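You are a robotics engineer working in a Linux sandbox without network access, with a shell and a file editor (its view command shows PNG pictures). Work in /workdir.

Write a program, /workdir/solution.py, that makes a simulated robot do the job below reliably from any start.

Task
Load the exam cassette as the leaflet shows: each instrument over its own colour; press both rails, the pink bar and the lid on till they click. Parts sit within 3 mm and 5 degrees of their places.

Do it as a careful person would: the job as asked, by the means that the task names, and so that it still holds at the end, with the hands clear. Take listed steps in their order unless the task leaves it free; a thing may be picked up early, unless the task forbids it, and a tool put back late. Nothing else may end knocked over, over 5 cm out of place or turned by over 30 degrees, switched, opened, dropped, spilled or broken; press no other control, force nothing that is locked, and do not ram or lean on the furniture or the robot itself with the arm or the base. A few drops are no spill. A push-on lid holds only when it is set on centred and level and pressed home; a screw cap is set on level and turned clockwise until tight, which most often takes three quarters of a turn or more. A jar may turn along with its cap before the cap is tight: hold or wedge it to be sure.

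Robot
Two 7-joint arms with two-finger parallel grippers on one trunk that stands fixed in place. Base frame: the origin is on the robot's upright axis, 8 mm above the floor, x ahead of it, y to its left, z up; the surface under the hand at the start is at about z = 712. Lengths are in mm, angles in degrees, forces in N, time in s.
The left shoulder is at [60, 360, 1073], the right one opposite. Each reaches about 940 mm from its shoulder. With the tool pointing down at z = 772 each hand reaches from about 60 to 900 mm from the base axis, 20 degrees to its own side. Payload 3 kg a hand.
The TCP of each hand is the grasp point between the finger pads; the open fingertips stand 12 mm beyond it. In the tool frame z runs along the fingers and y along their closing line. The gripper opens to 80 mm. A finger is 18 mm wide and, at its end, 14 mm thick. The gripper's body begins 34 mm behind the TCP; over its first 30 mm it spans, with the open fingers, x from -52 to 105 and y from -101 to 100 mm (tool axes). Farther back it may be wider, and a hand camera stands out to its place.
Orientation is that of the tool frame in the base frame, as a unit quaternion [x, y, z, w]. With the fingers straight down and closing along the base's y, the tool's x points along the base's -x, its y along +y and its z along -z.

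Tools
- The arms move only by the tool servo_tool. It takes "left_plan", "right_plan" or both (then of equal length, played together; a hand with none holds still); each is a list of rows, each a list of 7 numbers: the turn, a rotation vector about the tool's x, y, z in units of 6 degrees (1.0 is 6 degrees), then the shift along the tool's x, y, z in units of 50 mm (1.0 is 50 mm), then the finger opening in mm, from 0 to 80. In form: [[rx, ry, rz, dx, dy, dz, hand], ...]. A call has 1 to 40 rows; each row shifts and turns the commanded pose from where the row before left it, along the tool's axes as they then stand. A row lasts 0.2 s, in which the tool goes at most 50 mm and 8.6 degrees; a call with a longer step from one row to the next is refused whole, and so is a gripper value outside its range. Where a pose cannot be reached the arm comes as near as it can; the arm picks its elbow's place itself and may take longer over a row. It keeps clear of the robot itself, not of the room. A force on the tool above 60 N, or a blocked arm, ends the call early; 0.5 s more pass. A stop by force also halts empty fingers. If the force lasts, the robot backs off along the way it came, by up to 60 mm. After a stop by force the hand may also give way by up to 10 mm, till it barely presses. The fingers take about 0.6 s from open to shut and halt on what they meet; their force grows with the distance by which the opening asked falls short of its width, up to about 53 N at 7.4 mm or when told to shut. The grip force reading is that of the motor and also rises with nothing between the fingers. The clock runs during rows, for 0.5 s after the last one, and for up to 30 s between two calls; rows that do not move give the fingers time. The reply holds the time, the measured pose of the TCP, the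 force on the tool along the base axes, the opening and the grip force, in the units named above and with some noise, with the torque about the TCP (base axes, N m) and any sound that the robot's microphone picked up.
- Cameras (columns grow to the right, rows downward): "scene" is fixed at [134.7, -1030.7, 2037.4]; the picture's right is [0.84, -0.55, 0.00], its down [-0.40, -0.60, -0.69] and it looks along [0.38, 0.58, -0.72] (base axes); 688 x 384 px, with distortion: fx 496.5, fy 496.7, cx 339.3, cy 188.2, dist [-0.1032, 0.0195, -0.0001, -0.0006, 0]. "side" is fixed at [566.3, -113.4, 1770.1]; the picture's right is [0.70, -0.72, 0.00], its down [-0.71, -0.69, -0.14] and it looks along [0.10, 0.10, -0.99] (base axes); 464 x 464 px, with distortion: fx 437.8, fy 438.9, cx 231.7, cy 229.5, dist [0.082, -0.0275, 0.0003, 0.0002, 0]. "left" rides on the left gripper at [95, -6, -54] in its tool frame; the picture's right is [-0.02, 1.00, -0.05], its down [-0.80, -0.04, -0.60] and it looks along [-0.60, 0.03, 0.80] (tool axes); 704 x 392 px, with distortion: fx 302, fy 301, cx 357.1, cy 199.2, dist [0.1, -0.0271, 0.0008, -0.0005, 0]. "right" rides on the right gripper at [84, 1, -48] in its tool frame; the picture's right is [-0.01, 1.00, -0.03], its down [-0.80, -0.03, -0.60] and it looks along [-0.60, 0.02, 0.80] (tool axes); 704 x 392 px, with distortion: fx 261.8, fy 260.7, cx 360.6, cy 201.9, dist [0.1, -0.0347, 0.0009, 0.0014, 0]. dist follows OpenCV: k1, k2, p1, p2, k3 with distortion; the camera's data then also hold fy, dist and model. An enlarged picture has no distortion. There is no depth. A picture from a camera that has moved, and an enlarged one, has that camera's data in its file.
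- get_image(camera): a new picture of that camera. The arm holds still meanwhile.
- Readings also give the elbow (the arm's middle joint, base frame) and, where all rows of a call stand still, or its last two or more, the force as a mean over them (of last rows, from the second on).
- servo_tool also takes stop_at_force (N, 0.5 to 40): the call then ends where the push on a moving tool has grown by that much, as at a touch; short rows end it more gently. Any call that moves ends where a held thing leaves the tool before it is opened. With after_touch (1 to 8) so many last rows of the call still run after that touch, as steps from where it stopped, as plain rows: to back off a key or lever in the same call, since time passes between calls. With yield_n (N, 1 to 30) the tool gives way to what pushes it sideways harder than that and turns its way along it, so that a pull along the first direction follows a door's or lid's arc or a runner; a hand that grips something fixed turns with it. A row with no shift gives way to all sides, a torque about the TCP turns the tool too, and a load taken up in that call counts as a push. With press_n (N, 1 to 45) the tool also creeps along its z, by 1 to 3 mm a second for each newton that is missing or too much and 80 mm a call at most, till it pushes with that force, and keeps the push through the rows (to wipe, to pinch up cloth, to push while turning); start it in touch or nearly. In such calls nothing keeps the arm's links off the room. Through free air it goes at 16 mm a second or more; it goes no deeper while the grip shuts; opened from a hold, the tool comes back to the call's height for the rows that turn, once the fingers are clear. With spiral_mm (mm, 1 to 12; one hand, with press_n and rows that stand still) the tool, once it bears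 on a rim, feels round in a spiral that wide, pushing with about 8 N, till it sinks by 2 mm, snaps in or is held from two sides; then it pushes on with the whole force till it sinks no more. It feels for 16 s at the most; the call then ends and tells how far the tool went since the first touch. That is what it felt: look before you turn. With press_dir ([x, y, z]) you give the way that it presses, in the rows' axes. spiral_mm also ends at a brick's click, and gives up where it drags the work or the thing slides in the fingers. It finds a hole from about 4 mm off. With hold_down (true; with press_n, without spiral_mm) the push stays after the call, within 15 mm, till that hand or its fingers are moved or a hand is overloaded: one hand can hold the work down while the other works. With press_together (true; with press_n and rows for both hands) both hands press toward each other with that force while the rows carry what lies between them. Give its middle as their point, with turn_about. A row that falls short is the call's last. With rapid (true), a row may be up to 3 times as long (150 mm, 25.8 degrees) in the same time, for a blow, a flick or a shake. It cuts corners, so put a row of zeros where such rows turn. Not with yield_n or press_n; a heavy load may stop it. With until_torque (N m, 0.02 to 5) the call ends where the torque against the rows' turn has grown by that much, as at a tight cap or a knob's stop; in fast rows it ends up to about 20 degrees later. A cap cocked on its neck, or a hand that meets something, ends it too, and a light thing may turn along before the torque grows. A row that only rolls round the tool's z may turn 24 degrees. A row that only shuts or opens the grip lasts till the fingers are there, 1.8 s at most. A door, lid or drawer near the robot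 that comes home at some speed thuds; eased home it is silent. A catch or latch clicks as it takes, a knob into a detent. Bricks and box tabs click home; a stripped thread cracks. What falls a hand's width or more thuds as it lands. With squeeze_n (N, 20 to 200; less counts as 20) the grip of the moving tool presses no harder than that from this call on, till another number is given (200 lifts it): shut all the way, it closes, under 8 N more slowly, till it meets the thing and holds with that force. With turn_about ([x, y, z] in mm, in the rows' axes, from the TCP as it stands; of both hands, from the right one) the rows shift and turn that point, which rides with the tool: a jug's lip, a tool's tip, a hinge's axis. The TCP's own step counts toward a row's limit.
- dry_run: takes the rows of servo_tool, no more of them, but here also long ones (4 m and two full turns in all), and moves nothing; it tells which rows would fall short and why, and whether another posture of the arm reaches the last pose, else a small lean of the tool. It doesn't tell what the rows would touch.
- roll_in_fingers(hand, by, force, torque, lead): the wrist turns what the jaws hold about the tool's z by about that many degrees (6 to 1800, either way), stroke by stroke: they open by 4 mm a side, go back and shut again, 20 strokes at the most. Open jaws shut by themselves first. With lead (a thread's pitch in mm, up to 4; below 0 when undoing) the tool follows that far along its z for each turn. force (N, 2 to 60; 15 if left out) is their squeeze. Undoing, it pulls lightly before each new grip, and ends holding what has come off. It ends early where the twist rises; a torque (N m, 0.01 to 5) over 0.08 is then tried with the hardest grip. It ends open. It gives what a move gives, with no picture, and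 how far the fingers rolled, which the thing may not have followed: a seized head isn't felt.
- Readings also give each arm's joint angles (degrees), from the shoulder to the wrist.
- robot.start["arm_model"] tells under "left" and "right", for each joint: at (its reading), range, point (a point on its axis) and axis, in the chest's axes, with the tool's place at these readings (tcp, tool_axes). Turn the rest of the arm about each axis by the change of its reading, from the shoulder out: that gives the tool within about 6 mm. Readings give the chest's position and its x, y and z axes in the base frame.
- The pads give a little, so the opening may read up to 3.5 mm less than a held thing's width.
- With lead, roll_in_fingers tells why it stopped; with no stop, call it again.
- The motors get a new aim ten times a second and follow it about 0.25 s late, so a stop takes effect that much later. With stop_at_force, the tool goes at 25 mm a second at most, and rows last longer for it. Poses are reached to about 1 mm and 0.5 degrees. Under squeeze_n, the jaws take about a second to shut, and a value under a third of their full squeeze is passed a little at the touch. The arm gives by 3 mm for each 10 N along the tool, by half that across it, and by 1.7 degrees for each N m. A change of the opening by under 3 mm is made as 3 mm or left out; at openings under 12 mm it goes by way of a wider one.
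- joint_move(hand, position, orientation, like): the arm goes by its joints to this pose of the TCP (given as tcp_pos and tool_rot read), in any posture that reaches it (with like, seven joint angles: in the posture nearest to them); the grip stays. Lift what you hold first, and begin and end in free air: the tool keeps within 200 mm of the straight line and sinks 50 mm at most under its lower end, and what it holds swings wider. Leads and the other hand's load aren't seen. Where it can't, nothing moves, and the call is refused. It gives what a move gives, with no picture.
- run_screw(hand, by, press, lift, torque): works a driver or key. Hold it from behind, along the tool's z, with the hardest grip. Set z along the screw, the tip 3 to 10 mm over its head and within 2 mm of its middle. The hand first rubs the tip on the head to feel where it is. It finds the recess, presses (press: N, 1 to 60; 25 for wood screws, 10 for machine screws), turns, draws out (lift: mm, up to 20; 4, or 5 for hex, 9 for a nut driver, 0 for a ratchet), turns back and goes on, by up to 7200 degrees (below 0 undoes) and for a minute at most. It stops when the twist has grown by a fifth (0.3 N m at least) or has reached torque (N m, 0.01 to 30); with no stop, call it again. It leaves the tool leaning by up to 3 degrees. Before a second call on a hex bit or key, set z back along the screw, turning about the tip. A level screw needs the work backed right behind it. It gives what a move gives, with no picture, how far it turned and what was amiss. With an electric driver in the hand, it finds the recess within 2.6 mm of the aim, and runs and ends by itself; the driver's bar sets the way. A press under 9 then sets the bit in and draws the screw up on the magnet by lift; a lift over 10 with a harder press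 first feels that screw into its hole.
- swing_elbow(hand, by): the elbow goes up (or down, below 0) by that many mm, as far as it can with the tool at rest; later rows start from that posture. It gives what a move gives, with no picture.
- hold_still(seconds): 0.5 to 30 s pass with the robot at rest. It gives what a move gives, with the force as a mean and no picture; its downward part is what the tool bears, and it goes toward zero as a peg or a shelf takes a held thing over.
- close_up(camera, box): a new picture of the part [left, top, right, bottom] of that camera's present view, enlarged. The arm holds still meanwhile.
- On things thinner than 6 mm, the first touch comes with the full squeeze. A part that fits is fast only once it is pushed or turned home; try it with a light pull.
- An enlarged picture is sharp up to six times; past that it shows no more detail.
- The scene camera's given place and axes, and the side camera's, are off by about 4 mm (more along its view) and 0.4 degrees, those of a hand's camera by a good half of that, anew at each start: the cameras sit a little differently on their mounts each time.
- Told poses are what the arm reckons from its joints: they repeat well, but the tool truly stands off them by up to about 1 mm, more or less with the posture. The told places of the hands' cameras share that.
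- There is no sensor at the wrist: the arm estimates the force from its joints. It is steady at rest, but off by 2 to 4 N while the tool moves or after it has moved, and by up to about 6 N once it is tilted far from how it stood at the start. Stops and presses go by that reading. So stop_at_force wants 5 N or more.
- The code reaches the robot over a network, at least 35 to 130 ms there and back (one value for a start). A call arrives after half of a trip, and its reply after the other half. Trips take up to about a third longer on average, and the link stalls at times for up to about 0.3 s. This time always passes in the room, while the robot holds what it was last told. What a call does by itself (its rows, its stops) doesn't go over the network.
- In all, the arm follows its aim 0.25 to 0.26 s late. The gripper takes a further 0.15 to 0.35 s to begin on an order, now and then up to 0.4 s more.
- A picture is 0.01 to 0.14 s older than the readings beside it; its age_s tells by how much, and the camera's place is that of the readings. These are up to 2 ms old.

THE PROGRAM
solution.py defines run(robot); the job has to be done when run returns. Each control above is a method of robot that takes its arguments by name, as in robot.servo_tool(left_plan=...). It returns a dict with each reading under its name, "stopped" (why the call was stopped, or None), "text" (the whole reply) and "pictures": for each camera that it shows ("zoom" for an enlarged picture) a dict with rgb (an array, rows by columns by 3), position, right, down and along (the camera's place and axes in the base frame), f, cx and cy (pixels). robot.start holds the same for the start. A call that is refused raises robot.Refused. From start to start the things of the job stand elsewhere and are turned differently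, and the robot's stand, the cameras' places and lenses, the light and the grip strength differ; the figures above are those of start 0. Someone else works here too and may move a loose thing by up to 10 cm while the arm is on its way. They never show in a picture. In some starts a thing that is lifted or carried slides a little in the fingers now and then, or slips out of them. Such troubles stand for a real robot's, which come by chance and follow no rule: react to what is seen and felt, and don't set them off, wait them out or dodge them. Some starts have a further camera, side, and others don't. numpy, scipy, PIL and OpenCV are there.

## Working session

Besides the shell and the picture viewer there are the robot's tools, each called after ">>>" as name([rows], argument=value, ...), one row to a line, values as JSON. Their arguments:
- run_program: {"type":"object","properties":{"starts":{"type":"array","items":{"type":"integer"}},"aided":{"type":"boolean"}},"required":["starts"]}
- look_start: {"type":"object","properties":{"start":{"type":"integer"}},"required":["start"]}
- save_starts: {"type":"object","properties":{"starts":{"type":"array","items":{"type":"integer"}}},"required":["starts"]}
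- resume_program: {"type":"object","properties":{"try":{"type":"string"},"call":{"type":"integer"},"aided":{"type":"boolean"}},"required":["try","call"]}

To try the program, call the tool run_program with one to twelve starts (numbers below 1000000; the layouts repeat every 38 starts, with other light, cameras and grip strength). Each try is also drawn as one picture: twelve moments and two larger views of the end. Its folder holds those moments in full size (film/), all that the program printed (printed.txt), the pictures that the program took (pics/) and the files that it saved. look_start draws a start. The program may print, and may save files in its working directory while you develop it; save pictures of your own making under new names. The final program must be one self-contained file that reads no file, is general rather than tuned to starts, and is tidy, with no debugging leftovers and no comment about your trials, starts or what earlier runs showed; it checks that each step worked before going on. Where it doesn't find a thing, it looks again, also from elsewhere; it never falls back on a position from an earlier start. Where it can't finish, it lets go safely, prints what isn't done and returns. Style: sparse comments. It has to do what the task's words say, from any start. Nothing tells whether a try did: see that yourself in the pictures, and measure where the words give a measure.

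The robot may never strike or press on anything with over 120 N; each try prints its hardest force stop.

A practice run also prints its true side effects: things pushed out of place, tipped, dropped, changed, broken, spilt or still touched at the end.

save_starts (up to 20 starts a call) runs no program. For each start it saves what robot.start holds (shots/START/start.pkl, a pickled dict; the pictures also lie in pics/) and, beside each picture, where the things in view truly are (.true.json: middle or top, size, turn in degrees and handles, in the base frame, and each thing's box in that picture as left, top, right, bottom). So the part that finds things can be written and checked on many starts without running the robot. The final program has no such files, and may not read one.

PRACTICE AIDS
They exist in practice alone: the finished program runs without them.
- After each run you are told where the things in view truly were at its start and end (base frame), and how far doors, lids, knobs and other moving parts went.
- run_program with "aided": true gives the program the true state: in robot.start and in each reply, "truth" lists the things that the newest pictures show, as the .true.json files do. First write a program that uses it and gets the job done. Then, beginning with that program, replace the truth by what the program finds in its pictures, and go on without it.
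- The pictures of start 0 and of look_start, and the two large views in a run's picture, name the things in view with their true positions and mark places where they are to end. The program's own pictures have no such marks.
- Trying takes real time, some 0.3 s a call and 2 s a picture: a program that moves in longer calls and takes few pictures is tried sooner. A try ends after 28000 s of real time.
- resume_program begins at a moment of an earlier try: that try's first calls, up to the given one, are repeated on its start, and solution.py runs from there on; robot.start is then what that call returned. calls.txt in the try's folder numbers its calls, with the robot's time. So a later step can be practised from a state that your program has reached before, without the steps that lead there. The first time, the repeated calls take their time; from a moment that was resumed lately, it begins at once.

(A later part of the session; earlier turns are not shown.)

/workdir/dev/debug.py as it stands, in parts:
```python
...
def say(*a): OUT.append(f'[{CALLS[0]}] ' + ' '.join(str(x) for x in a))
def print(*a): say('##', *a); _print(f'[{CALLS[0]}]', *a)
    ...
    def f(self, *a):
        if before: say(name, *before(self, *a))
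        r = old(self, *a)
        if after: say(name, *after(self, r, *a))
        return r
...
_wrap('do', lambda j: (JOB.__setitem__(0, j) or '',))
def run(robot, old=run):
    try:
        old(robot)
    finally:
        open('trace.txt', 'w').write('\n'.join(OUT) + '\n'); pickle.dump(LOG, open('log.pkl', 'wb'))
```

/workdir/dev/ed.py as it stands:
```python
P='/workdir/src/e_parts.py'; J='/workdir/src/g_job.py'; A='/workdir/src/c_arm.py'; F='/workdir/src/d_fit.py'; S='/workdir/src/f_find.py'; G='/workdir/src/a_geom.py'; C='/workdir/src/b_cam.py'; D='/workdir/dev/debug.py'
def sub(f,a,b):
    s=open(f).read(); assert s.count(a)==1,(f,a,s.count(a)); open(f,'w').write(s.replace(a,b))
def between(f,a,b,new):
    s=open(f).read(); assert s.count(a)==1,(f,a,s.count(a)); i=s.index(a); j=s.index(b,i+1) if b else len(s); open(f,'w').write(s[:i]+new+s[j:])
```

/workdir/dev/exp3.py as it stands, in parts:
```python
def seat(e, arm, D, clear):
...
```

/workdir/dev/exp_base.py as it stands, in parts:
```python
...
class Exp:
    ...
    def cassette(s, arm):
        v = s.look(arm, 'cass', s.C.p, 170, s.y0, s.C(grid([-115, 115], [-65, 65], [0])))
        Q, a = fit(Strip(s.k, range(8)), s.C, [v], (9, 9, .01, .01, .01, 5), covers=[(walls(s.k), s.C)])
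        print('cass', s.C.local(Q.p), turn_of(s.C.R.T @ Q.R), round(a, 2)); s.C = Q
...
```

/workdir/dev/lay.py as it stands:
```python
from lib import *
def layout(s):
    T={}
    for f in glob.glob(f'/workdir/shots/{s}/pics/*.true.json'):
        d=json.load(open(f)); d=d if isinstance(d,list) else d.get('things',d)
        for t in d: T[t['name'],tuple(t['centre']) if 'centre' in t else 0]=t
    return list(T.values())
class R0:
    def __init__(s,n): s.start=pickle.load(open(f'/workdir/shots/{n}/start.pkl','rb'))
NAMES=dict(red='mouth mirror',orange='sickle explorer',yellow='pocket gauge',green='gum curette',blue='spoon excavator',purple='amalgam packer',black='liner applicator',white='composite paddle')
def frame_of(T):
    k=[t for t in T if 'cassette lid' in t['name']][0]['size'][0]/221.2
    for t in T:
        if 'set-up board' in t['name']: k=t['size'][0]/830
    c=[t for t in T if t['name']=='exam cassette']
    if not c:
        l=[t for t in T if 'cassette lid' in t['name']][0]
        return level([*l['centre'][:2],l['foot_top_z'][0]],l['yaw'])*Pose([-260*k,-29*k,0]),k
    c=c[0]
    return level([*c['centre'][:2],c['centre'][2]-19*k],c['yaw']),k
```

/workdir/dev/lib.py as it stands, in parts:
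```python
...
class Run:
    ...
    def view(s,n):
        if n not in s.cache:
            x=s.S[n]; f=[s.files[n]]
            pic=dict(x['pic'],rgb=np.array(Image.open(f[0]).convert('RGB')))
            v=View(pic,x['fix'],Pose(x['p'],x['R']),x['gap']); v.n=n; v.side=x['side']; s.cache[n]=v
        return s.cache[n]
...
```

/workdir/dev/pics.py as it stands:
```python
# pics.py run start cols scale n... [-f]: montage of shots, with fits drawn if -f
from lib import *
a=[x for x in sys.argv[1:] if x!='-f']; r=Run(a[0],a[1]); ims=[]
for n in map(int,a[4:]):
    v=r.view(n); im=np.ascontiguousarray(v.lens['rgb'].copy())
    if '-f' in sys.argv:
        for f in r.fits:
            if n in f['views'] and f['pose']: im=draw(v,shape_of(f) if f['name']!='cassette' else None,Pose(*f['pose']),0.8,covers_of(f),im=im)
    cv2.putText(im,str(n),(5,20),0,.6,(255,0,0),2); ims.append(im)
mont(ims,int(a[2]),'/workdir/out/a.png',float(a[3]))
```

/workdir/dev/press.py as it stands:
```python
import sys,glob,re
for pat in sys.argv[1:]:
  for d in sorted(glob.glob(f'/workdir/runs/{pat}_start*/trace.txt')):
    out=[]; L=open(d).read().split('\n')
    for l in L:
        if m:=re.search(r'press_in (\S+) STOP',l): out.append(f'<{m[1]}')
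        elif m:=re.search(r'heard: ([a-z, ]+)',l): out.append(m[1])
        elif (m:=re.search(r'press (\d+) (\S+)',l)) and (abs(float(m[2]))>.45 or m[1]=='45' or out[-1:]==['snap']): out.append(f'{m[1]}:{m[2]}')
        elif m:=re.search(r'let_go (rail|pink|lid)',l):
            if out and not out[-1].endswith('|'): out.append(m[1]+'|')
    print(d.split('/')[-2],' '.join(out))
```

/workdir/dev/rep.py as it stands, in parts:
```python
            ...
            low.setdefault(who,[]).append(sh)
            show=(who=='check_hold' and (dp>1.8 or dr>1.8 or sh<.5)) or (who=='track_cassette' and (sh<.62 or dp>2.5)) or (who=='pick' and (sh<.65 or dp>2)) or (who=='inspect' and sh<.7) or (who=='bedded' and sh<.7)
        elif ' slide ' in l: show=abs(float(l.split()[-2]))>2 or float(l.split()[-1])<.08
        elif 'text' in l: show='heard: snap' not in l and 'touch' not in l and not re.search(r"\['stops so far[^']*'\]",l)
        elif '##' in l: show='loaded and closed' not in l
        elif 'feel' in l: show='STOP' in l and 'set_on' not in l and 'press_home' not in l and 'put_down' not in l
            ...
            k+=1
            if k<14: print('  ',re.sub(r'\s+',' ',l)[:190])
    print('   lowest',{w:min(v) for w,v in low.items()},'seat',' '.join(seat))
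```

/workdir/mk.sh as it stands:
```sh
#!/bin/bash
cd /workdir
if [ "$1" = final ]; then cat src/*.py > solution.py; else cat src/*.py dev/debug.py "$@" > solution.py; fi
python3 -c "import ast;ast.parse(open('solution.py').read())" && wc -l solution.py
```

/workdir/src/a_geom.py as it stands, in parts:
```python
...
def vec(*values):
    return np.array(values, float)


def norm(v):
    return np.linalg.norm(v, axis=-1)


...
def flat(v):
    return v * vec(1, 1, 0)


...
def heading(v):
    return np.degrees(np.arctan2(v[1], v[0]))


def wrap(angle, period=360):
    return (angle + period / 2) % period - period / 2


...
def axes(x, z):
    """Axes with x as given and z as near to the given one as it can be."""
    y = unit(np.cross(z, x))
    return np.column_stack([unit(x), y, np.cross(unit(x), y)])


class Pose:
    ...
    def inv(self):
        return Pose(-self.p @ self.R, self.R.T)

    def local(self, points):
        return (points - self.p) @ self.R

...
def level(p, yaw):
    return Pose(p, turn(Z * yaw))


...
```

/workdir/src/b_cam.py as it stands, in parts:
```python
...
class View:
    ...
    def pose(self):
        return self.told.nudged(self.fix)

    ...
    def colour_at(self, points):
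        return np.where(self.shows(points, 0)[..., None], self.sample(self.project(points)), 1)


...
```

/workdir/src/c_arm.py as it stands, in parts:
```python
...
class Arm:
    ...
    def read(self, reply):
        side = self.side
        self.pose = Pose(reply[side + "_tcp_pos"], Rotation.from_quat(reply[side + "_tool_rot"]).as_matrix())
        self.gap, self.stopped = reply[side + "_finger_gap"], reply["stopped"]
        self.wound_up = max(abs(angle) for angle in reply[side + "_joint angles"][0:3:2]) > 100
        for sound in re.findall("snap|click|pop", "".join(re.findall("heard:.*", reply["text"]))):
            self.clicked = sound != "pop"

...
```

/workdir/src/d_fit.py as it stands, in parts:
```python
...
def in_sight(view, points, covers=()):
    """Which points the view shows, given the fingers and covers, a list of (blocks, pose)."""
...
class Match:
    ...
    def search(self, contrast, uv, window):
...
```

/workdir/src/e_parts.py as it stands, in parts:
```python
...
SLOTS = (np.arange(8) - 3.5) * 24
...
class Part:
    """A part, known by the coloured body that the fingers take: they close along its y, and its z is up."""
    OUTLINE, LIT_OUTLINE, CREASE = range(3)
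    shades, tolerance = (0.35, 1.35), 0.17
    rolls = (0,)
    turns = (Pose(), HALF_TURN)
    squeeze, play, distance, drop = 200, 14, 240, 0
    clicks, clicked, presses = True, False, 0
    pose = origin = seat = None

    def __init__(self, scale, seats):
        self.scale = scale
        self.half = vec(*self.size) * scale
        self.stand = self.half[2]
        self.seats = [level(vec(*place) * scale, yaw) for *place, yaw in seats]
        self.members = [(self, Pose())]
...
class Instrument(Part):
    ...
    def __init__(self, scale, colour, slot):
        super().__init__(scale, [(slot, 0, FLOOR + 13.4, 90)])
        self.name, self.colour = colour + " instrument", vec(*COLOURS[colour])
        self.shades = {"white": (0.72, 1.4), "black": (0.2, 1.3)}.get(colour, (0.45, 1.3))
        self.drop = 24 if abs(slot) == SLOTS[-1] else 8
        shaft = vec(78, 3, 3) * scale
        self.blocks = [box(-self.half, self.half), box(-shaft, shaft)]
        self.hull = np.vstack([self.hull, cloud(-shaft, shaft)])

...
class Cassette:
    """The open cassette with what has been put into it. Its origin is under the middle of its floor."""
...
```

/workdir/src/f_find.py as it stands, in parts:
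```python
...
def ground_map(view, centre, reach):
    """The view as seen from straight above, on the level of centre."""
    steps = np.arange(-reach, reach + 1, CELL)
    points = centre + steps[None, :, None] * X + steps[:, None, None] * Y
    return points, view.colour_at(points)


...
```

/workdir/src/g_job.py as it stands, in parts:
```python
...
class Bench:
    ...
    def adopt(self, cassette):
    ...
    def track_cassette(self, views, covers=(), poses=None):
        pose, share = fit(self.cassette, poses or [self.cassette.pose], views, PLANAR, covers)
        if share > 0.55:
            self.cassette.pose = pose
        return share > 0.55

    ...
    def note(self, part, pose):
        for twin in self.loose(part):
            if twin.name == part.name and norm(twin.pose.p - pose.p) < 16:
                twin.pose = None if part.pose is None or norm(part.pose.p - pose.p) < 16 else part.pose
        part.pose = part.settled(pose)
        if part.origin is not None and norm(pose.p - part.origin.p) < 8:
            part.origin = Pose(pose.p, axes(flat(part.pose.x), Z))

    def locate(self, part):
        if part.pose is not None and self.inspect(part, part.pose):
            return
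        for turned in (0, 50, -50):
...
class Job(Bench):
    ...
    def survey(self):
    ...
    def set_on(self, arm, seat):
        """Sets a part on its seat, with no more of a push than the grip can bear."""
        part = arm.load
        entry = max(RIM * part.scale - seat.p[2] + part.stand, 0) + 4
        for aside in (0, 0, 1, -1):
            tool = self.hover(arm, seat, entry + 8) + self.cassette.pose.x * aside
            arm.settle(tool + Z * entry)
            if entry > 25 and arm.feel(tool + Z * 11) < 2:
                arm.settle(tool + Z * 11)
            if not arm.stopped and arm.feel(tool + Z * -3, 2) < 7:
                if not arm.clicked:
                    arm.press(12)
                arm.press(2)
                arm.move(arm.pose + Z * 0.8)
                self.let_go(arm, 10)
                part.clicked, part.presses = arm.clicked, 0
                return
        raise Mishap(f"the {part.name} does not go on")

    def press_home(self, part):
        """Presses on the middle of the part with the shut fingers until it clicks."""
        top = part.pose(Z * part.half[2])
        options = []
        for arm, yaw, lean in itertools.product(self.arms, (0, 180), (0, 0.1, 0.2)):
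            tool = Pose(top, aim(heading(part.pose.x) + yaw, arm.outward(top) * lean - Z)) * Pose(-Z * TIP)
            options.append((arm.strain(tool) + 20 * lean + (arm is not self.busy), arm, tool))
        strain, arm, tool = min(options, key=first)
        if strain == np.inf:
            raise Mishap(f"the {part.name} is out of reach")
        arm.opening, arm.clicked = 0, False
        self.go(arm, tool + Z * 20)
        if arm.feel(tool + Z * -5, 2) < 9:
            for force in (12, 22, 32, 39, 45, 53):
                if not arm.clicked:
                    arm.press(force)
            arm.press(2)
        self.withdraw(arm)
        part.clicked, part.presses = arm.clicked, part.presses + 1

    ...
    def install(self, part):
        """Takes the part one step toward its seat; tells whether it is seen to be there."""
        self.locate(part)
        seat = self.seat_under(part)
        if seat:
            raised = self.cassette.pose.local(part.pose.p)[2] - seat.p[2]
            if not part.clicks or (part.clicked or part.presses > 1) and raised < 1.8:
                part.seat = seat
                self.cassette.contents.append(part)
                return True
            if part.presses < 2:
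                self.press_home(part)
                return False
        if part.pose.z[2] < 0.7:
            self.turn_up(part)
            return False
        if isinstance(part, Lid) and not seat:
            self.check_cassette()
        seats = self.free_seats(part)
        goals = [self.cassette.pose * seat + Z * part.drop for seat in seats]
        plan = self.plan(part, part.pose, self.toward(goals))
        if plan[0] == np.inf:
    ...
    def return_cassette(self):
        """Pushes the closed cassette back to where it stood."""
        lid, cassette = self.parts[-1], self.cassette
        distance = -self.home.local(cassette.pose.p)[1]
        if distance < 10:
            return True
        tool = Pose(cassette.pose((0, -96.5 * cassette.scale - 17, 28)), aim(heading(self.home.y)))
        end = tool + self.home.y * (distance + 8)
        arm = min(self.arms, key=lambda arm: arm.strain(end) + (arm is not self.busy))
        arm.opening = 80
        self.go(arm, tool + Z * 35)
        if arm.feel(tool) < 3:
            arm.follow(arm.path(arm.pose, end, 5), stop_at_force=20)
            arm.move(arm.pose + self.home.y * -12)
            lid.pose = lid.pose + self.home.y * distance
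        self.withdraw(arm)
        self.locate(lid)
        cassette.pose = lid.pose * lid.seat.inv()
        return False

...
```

```bash
cd /workdir; python3 dev/rep.py 024; sed -i 's/press_in (\\S+) STOP/(?:set_on|press_home) (\\S+) STOP/' dev/press.py; grep -E "press|seat_under (rail|pink|lid).*True|heard|let_go (rail|pink|lid)" runs/024_start20/trace.txt | sed 's/  */ /g' | cut -c1-110 | head -64;  python3 dev/press.py 024
```

```text
== 024_start20
   [383] fit check_hold lid [383] 0.74 x30 [ 0.2 -0. -4.6] [ 0.2 -0.1 -0.1]
   [395] fit track_cassette cassette [393, 395] 0.09 x1 [ 0.1 -0.1 0. ] [-0. -0. 0.1]
   [406] fit track_cassette cassette [404, 406] 0.09 x1 [-0.6 -0.1 0. ] [ 0. -0. 0.3]
   lowest {'track_cassette': 0.09, 'inspect': 0.76, 'pick': 0.85, 'check_hold': 0.74} seat 0.9 0.7 0.9 0.8 1.0 0.3 0.3 0.2 0.5 0.2 0.2 1.0 0.5 1.1 0.5
== 024_start34
   [52] fit check_hold pink bar [52] 1.00 x1 [0.9 0. 0.4] [ 0. -1.9 -0.2]
   [312] fit inspect black instrument [310, 312] 0.00 x1 [0. 0. 0.] [0. 0. 0.]
   [330] fit inspect black instrument [328, 330] 0.42 x11 [-113.1 -65.3 -17.6] [ 0.9 1.8 -51.5]
   [336] fit inspect black instrument [334, 336] 0.00 x1 [0. 0. 0.] [0. 0. 0.]
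   [340] fit inspect black instrument [338, 340] 0.00 x1 [0. 0. 0.] [0. 0. 0.]
   [399] slide check_hold white instrument [399] 0.0 0.05
   [483] fit track_cassette cassette [481, 483] 0.07 x1 [ 0.2 -1.9 -0. ] [ 0. 0. -0.1]
   [493] fit track_cassette cassette [491, 493] 0.08 x1 [ 0. -0.3 0. ] [-0. 0. -0.1]
   lowest {'track_cassette': 0.07, 'inspect': 0.0, 'pick': 0.82, 'check_hold': 0.8} seat 1.3 0.2 1.2 0.9 0.3 0.5 0.2 0.2 0.0 0.3 1.3 0.5 2.0 0.4 2.7 1.8
== 024_start40
   [74] feel right pick 4.8 STOP [0.4 0.2 4.8]
   [78] fit check_hold rail [78] 0.92 x1 [-1.4 0.7 -0.3] [ 2.8 0. -0.1]
   [84] fit check_hold rail [83, 84] 0.70 x30 [0.2 1.8 0.3] [-2.1 -0.3 0. ]
   [102] fit inspect pink bar [100, 102] 0.46 x1 [ 4.6 7.1 -0.4] [1.4 0.1 0. ]
   [175] fit track_cassette cassette [175] 0.56 x1 [-0.6 -1.1 -0. ] [-0. 0. -0.]
   [426] fit check_hold lid [426] 0.78 x16 [ 0.2 -0.2 -5.4] [ 0. -0.3 -0.1]
   [439] fit track_cassette cassette [437, 439] 0.08 x1 [-0.2 -2.9 0. ] [-0. 0. 0.5]
   [451] fit track_cassette cassette [449, 451] 0.08 x1 [ 0.1 -4. 0. ] [ 0. -0. 0.6]
   lowest {'track_cassette': 0.08, 'inspect': 0.46, 'pick': 0.7, 'check_hold': 0.7} seat 1.0 0.5 0.3 0.0 1.0 0.2 0.3 0.5 0.0 0.2 1.0 1.5 0.7 1.3 0.9
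== 024_start49
   [390] fit track_cassette cassette [388, 390] 0.08 x1 [-0.3 0.4 0. ] [0. 0. 0.4]
   [400] fit track_cassette cassette [398, 400] 0.07 x1 [-0.1 -1.8 -0. ] [-0. -0. 0.4]
   lowest {'track_cassette': 0.07, 'inspect': 0.74, 'pick': 0.84, 'check_hold': 0.79} seat 0.9 0.5 1.0 0.3 0.8 0.3 0.8 1.3 0.5 0.2 0.5 1.0 1.9 0.5 1.1 0.2
[54] let_go pink bar [-217.7 -152.9 5.2] yaw 180 tilt 0
[84] press 12 -0.1 False [0.0, 2.2, 11.4]
[85] press 2 0.3 False [-1.8, 0.8, 2.8]
[86] let_go rail [ -0.6 -80.1 13.9] yaw 180 tilt 0
[92] seat_under rail True [-0.4 0.6 0.5] [-1.1 -0. -0. ]
[94] feel right press_home 5.8 STOP [0.1 1.2 5.8]
[95] press 12 -0.1 False [0.9, -0.4, 11.8]
[96] press 22 -0.2 False [0.8, 1.0, 22.2]
[97] press 32 -0.1 False [1.3, 0.3, 34.4]
[98] text right ['heard: snap'] gap 0.0
[98] press 39 -0.8 True [0.4, -0.5, 40.0]
[99] press 2 0.1 True [-0.3, 1.0, 1.9]
[104] seat_under rail True [-0.3 0.1 -0.6] [-0.2 0.1 -0. ]
[120] press 12 -0.2 False [0.6, -0.3, 9.9]
[121] press 2 0.2 False [-0.6, -0.1, 1.4]
[122] let_go rail [ -0.2 -159.2 14. ] yaw 180 tilt 0
[128] seat_under rail True [ 0.3 -0. 0.9] [ 1.3 0.1 -0.1]
[130] feel right press_home 5.5 STOP [0.2 0.7 5.5]
[131] press 12 -0.2 False [-1.9, 0.4, 13.6]
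[132] press 22 -0.4 False [-0.1, 0.7, 23.3]
[133] press 32 -0.1 False [-0.4, 0.5, 33.0]
[134] text right ['heard: snap'] gap 0.0
[134] press 39 -1.0 True [-1.4, -0.4, 42.3]
[135] press 2 0.3 True [-0.5, -0.5, 1.0]
[140] seat_under rail True [-0.2 0.3 -0.7] [ 0.1 0. -0. ]
[362] text right ['heard: snap'] gap 12.2
[363] press 2 0.0 True [0.8, 0.4, 1.4]
[364] let_go pink bar [ -0.3 -119.6 27.6] yaw 180 tilt 0
[370] seat_under pink bar True [ 0.5 0.1 -0.1] [-0.3 -0.3 -0.1]
[387] press 12 -0.3 False [-0.9, 1.5, 10.6]
[388] press 2 0.1 False [0.0, 0.7, 1.5]
[389] let_go lid [ 0.6 -119.2 47.2] yaw 270 tilt 0
[395] seat_under lid True [ 0.1 -0.2 1.1] [-0. 0.1 -0. ]
[397] feel right press_home 4.9 STOP [ 0.2 -0.3 4.9]
[398] press 12 -0.2 False [0.7, -0.4, 12.8]
[399] press 22 -0.1 False [-0.2, -0.7, 23.7]
[400] text right ['heard: snap'] gap 0.0
[400] press 32 -0.8 True [0.6, 0.8, 33.1]
[401] press 2 0.0 True [-1.5, 1.7, 0.8]
[406] seat_under lid True [-0. 0.2 -0.5] [-0. 0.1 0. ]
024_start20 <4.2 rail| <5.8 snap 39:-0.8 <4.0 rail| <5.5 snap 39:-1.0 snap <3.3 pink| <4.1 lid| <4.9 snap 32:-0.8
024_start34 <4.5 2:0.9 rail| <5.6 snap 32:-0.8 <4.2 rail| <5.6 snap 39:-0.8 <5.8 12:-0.5 pink| <4.8 snap 32:-0.8 <6.6 12:-1.2 2:0.8 lid| <4.5 snap 22:-1.1
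024_start40 <5.3 12:-1.0 2:1.1 rail| <5.6 snap 32:-1.0 <4.7 snap 12:-1.3 rail| <5.0 pink| <5.1 snap 39:-0.9 <4.8 2:0.6 lid| <5.1 snap 39:-0.9
024_start49 <4.2 rail| <5.2 snap 22:-1.2 <4.2 rail| <4.8 snap 32:-0.9 <5.5 2:0.5 pink| <4.5 snap 22:-1.0 <4.1 lid| <4.6 snap 22:-0.9
```

```bash
cd /workdir; cat > dev/tr.sh <<'E'
#!/bin/bash
# tr.sh run start from to
awk -F'[][]' -v a=$3 -v b=$4 '$2>=a && $2<=b' /workdir/runs/$1_start$2/trace.txt | grep -v "stops so far[^']*'\] gap" | sed 's/  */ /g; s/ instrument//; s/track_cassette cassette/cass/; s/-0\. /0 /g; s/-0\.\]/0]/g' | cut -c1-${5:-150}
E
chmod +x dev/tr.sh; dev/tr.sh 024 34 308 372 | grep -v "cass \["; echo; dev/tr.sh 024 34 455 502 | grep -v "cass \[\|press [0-9]"; grep -A12 "survey" runs/024_start34/trace.txt | grep "black\|white"
```

```text
[312] fit inspect black [310, 312] 0.00 x1 [0. 0. 0.] [0. 0. 0.]
[330] fit inspect black [328, 330] 0.42 x11 [-113.1 -65.3 -17.6] [ 0.9 1.8 -51.5]
[336] fit inspect black [334, 336] 0.00 x1 [0. 0. 0.] [0. 0. 0.]
[340] fit inspect black [338, 340] 0.00 x1 [0. 0. 0.] [0. 0. 0.]
[360] fit inspect black [358, 360] 0.99 x2 [-18.8 46.8 1.7] [-2.5 0.4 -8.2]
[364] fit inspect black [362, 364] 1.00 x1 [ 0.3 0.5 -0.5] [ 4.3 -0.2 -0.1]
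[364] seat_under black False [-399.2 109.7 -3.7] [ 0. 0 0.3]
[364] pick black [-340.8 -15.9 13.1] yaw 90 tilt 0 cost 6.5 left lean 35 yaw -171 at [ 7.4 0. 16.4]
[366] fit pick black [366] 1.00 x1 [ 0.8 -0.2 0. ] [0 0. 0.2]
[368] feel left pick -0.8 [ 0. 0. -0.8]
[370] fingers left 0 10.4 [0. 0. 0.] [0. 0. 0.]
[372] slide check_hold black [372] -0.2 0.73

[457] fit inspect pink bar [455, 457] 0.89 x1 [ 0.4 0.3 -1.6] [0.2 0. 0.1]
[457] seat_under pink bar True [0.2 0. 0.3] [-0.8 -0.2 0.1]
[461] fit inspect lid [459, 461] 0.91 x1 [ 0.3 -0.3 0.5] [ 0.2 0.1 -4.6]
[461] seat_under lid False [260.3 158.9 -29.5] [0.2 0.1 0.6]
[463] pick lid [259.5 29.2 18.8] yaw -90 tilt 0 cost 4.9 right lean 35 yaw 189 at [-3.3 0 4.7]
[465] fit pick lid [465] 0.85 x1 [ 0.8 -0.5 0. ] [0 0. 0.3]
[467] feel right pick 0.8 [0.1 0.1 0.8]
[469] fingers right 0 53.7 [-0.5 -0.3 -0.3] [-0.1 0.5 0 ]
[471] fit check_hold lid [471] 0.90 x1 [-0.8 0.1 1.3] [-0.1 -1.4 -0.1]
[473] settle 2 0.07 -0.15 0.24 -0.10
[474] feel right set_on 6.6 STOP [-0.1 -2.1 6.6]
[477] let_go lid [ -3. -127.8 52.2] yaw -91 tilt 0
[478] fingers right 63.7 63.8 [ 0.8 -0.1 -0.3] [0. 0. 0.]
[483] fit inspect lid [481, 483] 0.85 x1 [ 0.9 0.1 -1.8] [0 0.2 -0.1]
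[483] seat_under lid True [-0.4 -1.6 2.1] [-0.1 0. -0.2]
[485] feel right press_home 4.5 STOP [0.5 0.7 4.5]
[487] text right ['heard: snap'] gap 0.0
[493] fit inspect lid [491, 493] 0.87 x1 [0 0.4 -1.3] [ 0.3 0. 0 ]
[493] seat_under lid True [ 0. -1.6 0.9] [ 0.2 0.1 -0.2]
[495] feel right return_cassette -0.1 [-0.5 0.5 0 ]
[502] fit inspect lid [500, 502] 0.90 x1 [-1.7 -2.2 -0.2] [0 0. 0.9]
[502] return_cassette False [-4.5 0.2 0.7] yaw 0 tilt 0
[502] return_cassette True [-4.5 0.2 0.7] yaw 0 tilt 0
[502] ## The cassette is loaded and closed.
      black instrument [-86.6  76.2  12. ] yaw 64 tilt 0 
      white instrument [-250.2  -12.1   12. ] yaw 90 tilt 0 
```

```bash
cd /workdir; export OMP_NUM_THREADS=1; rm -f out/a.png; python3 dev/pics.py 024 34 3 0.6 310 312 314 316 328 334 -f
```

```text
(no output)
```

View /workdir/out/a.png

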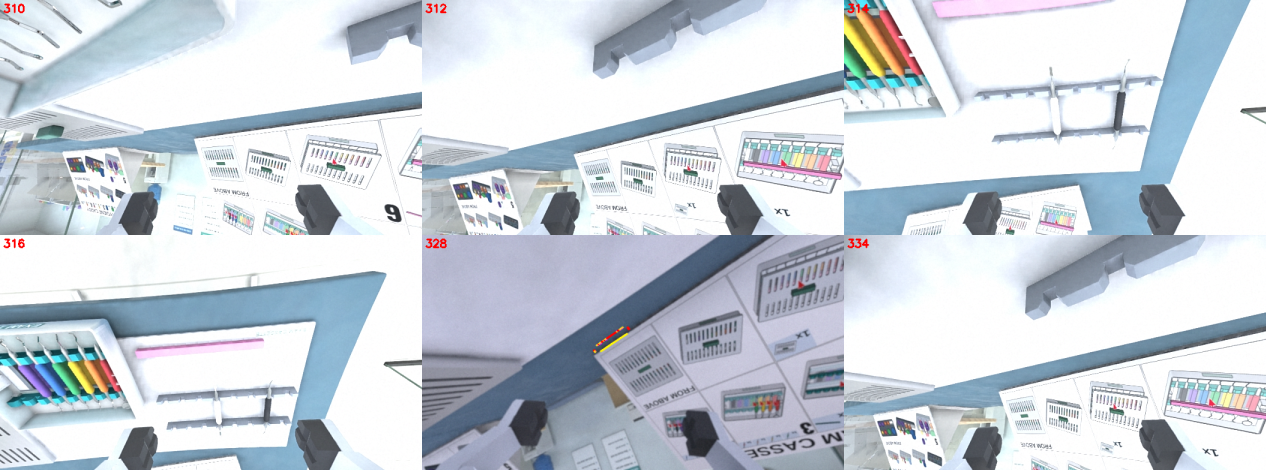

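```bash
cd /workdir; export OMP_NUM_THREADS=1; dev/tr.sh 024 40 38 135 | grep -v "cass \[\|press [0-9]\|fingers" | cut -c1-120; rm -f out/a.png; python3 dev/pics.py 024 40 3 0.7 72 100 102 175 83 84 -f
```

```text
[38] survey 
[44] fit inspect pink bar [42, 44] 0.99 x1 [ 2.6 -3.2 -6.8] [-0.7 -0.7 -0.3]
[44] set_aside pink bar
[44] pick pink bar [ -91.2 -217.6 -1.7] yaw 175 tilt 1 cost 0.2 right lean 1 yaw 90 at [-30. 0 9.7]
[46] fit pick pink bar [46] 1.00 x1 [-0.2 0.4 0. ] [0 0. 0]
[48] feel right pick 0.2 [-0.1 0.3 0.2]
[51] fit check_hold pink bar [51] 0.95 x1 [ 1.4 0.1 -0.9] [0 -0.8 0.3]
[53] feel right put_down 5.6 STOP [-0.4 0.6 5.6]
[53] let_go pink bar [-220.8 -154.3 5. ] yaw 180 tilt 0
[55] fetch_cassette False [0.2 0.6 0. ] yaw -0 tilt 0
[60] feel right fetch_cassette -0.0 [-0.1 -0.5 0 ]
[64] fetch_cassette False [ -1.5 -122.8 0. ] yaw 0 tilt 0
[66] fetch_cassette True [ -0.4 -122.5 0. ] yaw -0 tilt 0
[70] fit inspect rail [68, 70] 0.92 x6 [-0.8 -3.1 -9.8] [-90.4 -1.2 1.3]
[70] fit inspect rail [68, 70] 0.85 x1 [-3.7 -0.2 0.3] [ 0.9 0 -1.3]
[70] seat_under rail False [272.5 -33.2 -13.6] [-90.4 -2.7 2.7]
[70] turn_up rail
[70] pick rail [ 271.8 -196.9 -0.9] yaw 183 tilt 90 cost 1.0 right lean 0 yaw -83 at [-67.5 0 8.6]
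[72] fit pick rail [72] 0.98 x1 [ 1.2 0 0.9] [0 -0.1 0 ]
[74] feel right pick 4.8 STOP [0.4 0.2 4.8]
[78] fit check_hold rail [78] 0.92 x1 [-1.4 0.7 -0.3] [ 2.8 0. -0.1]
[84] fit check_hold rail [83, 84] 0.70 x30 [0.2 1.8 0.3] [-2.1 -0.3 0. ]
[86] feel left turn_up -0.7 [ 0.6 -0.1 -0.5]
[94] fit check_hold rail [94] 0.83 x1 [-0.4 -0.1 0.5] [0 0. 0.2]
[96] feel left put_down 5.4 STOP [0.7 0.5 5.4]
[96] let_go rail [-219.6 -116.8 8.2] yaw -0 tilt 0
[102] fit inspect rail [100, 102] 0.89 x1 [-0.4 -0.2 0. ] [ 0.7 -0.1 -0.1]
[102] fit inspect red [100, 102] 0.99 x1 [-1.6 1.5 0.4] [ 0.3 -0.3 4.3]
[102] fit inspect white [100, 102] 0.94 x1 [-2.5 0.1 1.3] [ 2.2 -1.1 5.1]
[102] fit inspect pink bar [100, 102] 0.46 x1 [ 4.6 7.1 -0.4] [1.4 0.1 0. ]
[102] seat_under rail False [-219.7 -35.4 -4.4] [0.7 0. 0.1]
[102] pick rail [-220. -116.9 8.3] yaw -0 tilt 1 cost 0.5 right lean 0 yaw 94 at [0 0. 7.2]
[106] fit pick rail [106] 0.70 x1 [ 0.2 0 0. ] [0 0 -0.3]
[108] feel right pick 0.3 [-0.3 0 0.3]
[111] fit check_hold rail [111] 0.84 x1 [0.7 0. 0.7] [-0.1 0.4 0.2]
[112] settle 1 -0.09 -0.35 -0.07 0.21
[113] feel right set_on 0.0 [ 0.8 -0.3 0. ]
[114] settle 1 -0.41 -0.08 0.06 -0.27
[115] feel right set_on 5.3 STOP [-0.3 1. 5.2]
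[118] let_go rail [ -0.7 -83.1 16.2] yaw -0 tilt 0
[124] fit inspect rail [122, 124] 0.78 x30 [-0.7 1.2 -2.7] [ 1.1 0.4 0 ]
[124] seat_under rail True [-0.4 0.4 0.8] [0.9 0.4 0.1]
[126] feel right press_home 5.6 STOP [-0.1 0 5.6]
[129] text right ['heard: snap'] gap 0.0
[135] fit inspect rail [133, 135] 0.82 x1 [-0.1 -0.6 -1.2] [-0.7 -0.2 -0.1]
[135] seat_under rail True [-0.2 0.1 -0.4] [ 0.3 0.3 0 ]
```

View /workdir/out/a.png

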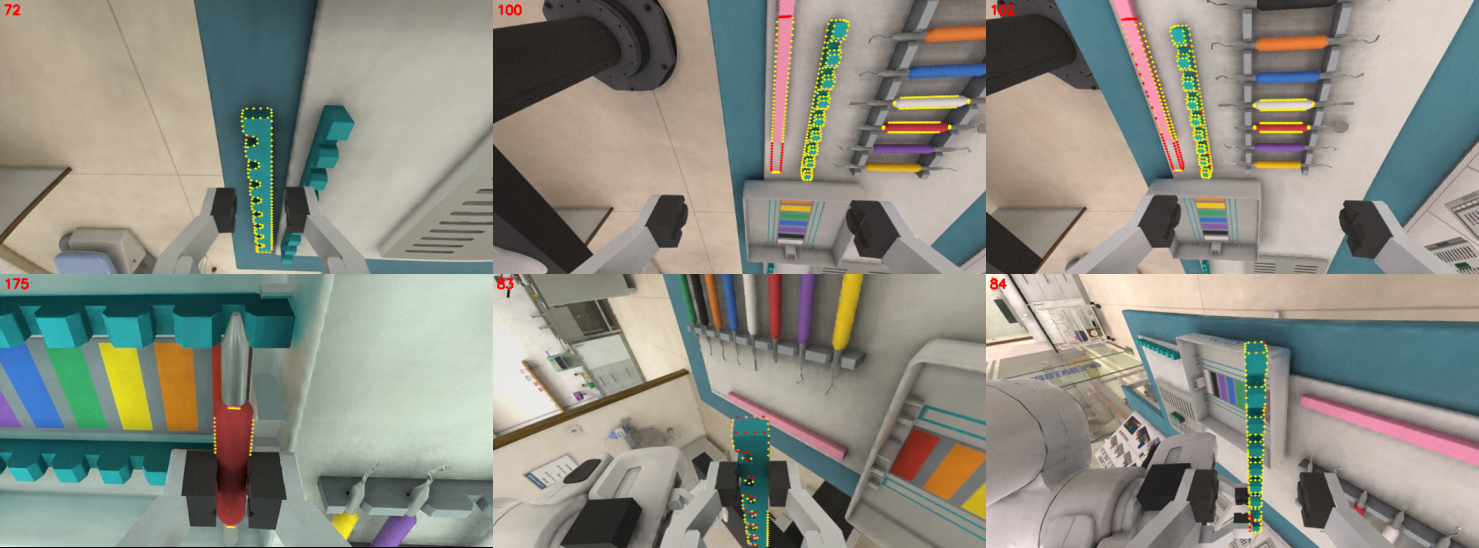

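```bash
cd /workdir/dev; ls ../runs/024_start40; export OMP_NUM_THREADS=1; python3 - <<'E'
from ed import *
sub(S,'''    return points, view.colour_at(points)
''','''    seen = in_sight(view, points.reshape(-1, 3)).reshape(len(steps), -1, 1)
    return points, np.where(seen, view.colour_at(points), 1)
''')
sub(P,'"black": (0.2, 1.3)','"black": (0.2, 1.8)')
sub(J,'''        if seat:
            raised = self.cassette.pose.local(part.pose.p)[2] - seat.p[2]
            if not part.clicks or (part.clicked or part.presses > 1) and raised < 1.8:
                part.seat = seat
                self.cassette.contents.append(part)
                return True
            if part.presses < 2:
                self.press_home(part)
                return False
''','''        if seat and part.clicked == part.clicks:
            part.seat = seat
            self.cassette.contents.append(part)
            return True
        if seat and not part.pressed:
            self.press_home(part)
            return False
''')
sub(J,"part.clicked, part.presses = arm.clicked, 0","part.clicked, part.pressed = arm.clicked, False")
sub(J,"part.clicked, part.presses = arm.clicked, part.presses + 1","part.clicked, part.pressed = arm.clicked, True")
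sub(P,"clicks, clicked, presses = True, False, 0","clicks, clicked, pressed = True, False, False")
sub(J,'''            part.origin = Pose(pose.p, axes(flat(part.pose.x), Z))
''','''            part.origin = Pose(pose.p, axes(flat(part.pose.x), Z))
        under = self.cassette.pose
        if isinstance(part, Lid) and abs(under.local(pose.p) - part.seats[0].p)[2] < 3.5 and pose.z[2] > 0.9996:
            self.cassette.pose = level((*pose.p[:2], under.p[2]), heading(pose.y * (pose.y @ under.x)))
''')
sub(J,"        cassette.pose = lid.pose * lid.seat.inv()\n","")
sub(J,'''        if share > 0.55:
            self.cassette.pose = pose
        return share > 0.55''','''        if share > 0.48:
            self.cassette.pose = pose
        return share > 0.48''')
sub(D,'''        old(robot)
    finally:''','''        old(robot)
        if robot.start.get('truth'): _score(robot)
    finally:''')
sub(D,"def run(robot, old=run):",'''def _score(robot):
    j = JOB[0]; T = {}; k = j.cassette.scale
    for cam in robot.start['pictures']:
        for t in robot.get_image(camera=cam).get('truth') or []: T[t['name'], tuple(t['centre'])] = t
    get = lambda n: [t for t in T.values() if n in t['name']]
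    ref = (get('exam cassette') or get('cassette lid'))[0]; yaw = ref['yaw'] + 90; yaw = heading(j.home.y) + wrap(yaw - heading(j.home.y), 180) - 90
    z0 = ref['centre'][2] - (19 if 'exam' in ref['name'] else 45) * k
    C = level((*ref['centre'][:2], z0), yaw); worst = []
    want = [(n, (x, 10 * (n == 'mirror'), 17.4)) for n, x in zip('mirror explorer gauge curette excavator packer applicator paddle'.split(), SLOTS)]
    for n, p in want + [('rail', (0, 42.5, 13.5)), ('rail', (0, -42.5, 13.5)), ('bar', (0, 0, 29.5)), ('lid', (0, 0, 45))]:
        e = min([(round(float(norm(C.local(vec(*t['centre'])) - vec(*p) * k)), 1), round(abs(wrap(t['yaw'] - yaw, 90)))) for t in get(n)], default=(-1, 0)); worst.append((*e, n))
    say('SCORE', *sorted(worst)[::-1][:2], 'yaw', max(w[1] for w in worst), 'unseen', sum(w[0] < 0 for w in worst), 'home', j.home.local(C.p)[:2])
def run(robot, old=run):''')
R='/workdir/dev/rep.py'
s=open(R).read().replace("elif '##' in l:","elif '##' in l or 'SCORE' in l:").replace("(who=='track_cassette' and (sh<.62 or dp>2.5))","(who=='track_cassette' and sh>.2 and (sh<.6 or dp>2.5))").replace("if k<14:","if k<12 or 'SCORE' in l:").replace("    print('   lowest',{w:min(v) for w,v in low.items()},'seat',' '.join(seat))",""); open(R,'w').write(s)
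E
cd ..; ./mk.sh; cat > dev/resurvey.py <<'E'
# resurvey.py runs: repeats the survey on logged sweeps and compares with the truth of the layout
from lay import *
import time,re
for d in sorted(sum([glob.glob(f'/workdir/runs/{p}_start*') for p in sys.argv[1].split(',')],[])):
    run,st=d.split('/')[-1].split('_start'); r=Run(run,st); tr=open(d+'/trace.txt').read()
    n1=int(re.search(r'\[(\d+)\] survey',tr)[1]); n0=int(re.findall(r'\[(\d+)\] calibrate',tr)[-1])
    V=[r.view(n) for n in r.S if n0<n<=n1]; f=[f for f in r.fits if f['name']=='cassette'][0]
    j=Job(R0(int(st)%38)); j.find_cassette=lambda:j.adopt(Cassette(Pose(*f['starts'][0]),f['k'],np.arange(8))); j.sweep=lambda:V
    t=time.time(); j.survey(); T=layout(int(st)%38); bad=[]
    for p in j.parts:
        n=NAMES.get(p.name.split()[0],p.name.split()[-1]); e=min([norm(flat(vec(*t['centre'])-p.pose.p)) for t in T if n in t['name']],default=0) if p.pose else 999
        if e>25: bad.append((p.name,round(e)))
    print(run,st,round(time.time()-t,1),bad,end=' | ')
E
python3 dev/resurvey.py 024,020,017
```

```text
calls.txt
film
film.png
log.pkl
pics
printed.txt
solution.py
trace.txt
1534 solution.py
017 0 5.6 [] | 017 39 5.5 [] | 017 40 5.4 [] | 017 41 5.7 [] | 020 20 5.6 [] | 020 3 5.6 [] | 020 34 5.6 [('pink bar', 34)] | 020 41 5.9 [] | 020 45 5.9 [] | 020 49 5.8 [] | 024 20 5.8 [] | 024 34 5.9 [('pink bar', 40)] | 024 40 5.7 [] | 024 49 5.5 [] | 
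```

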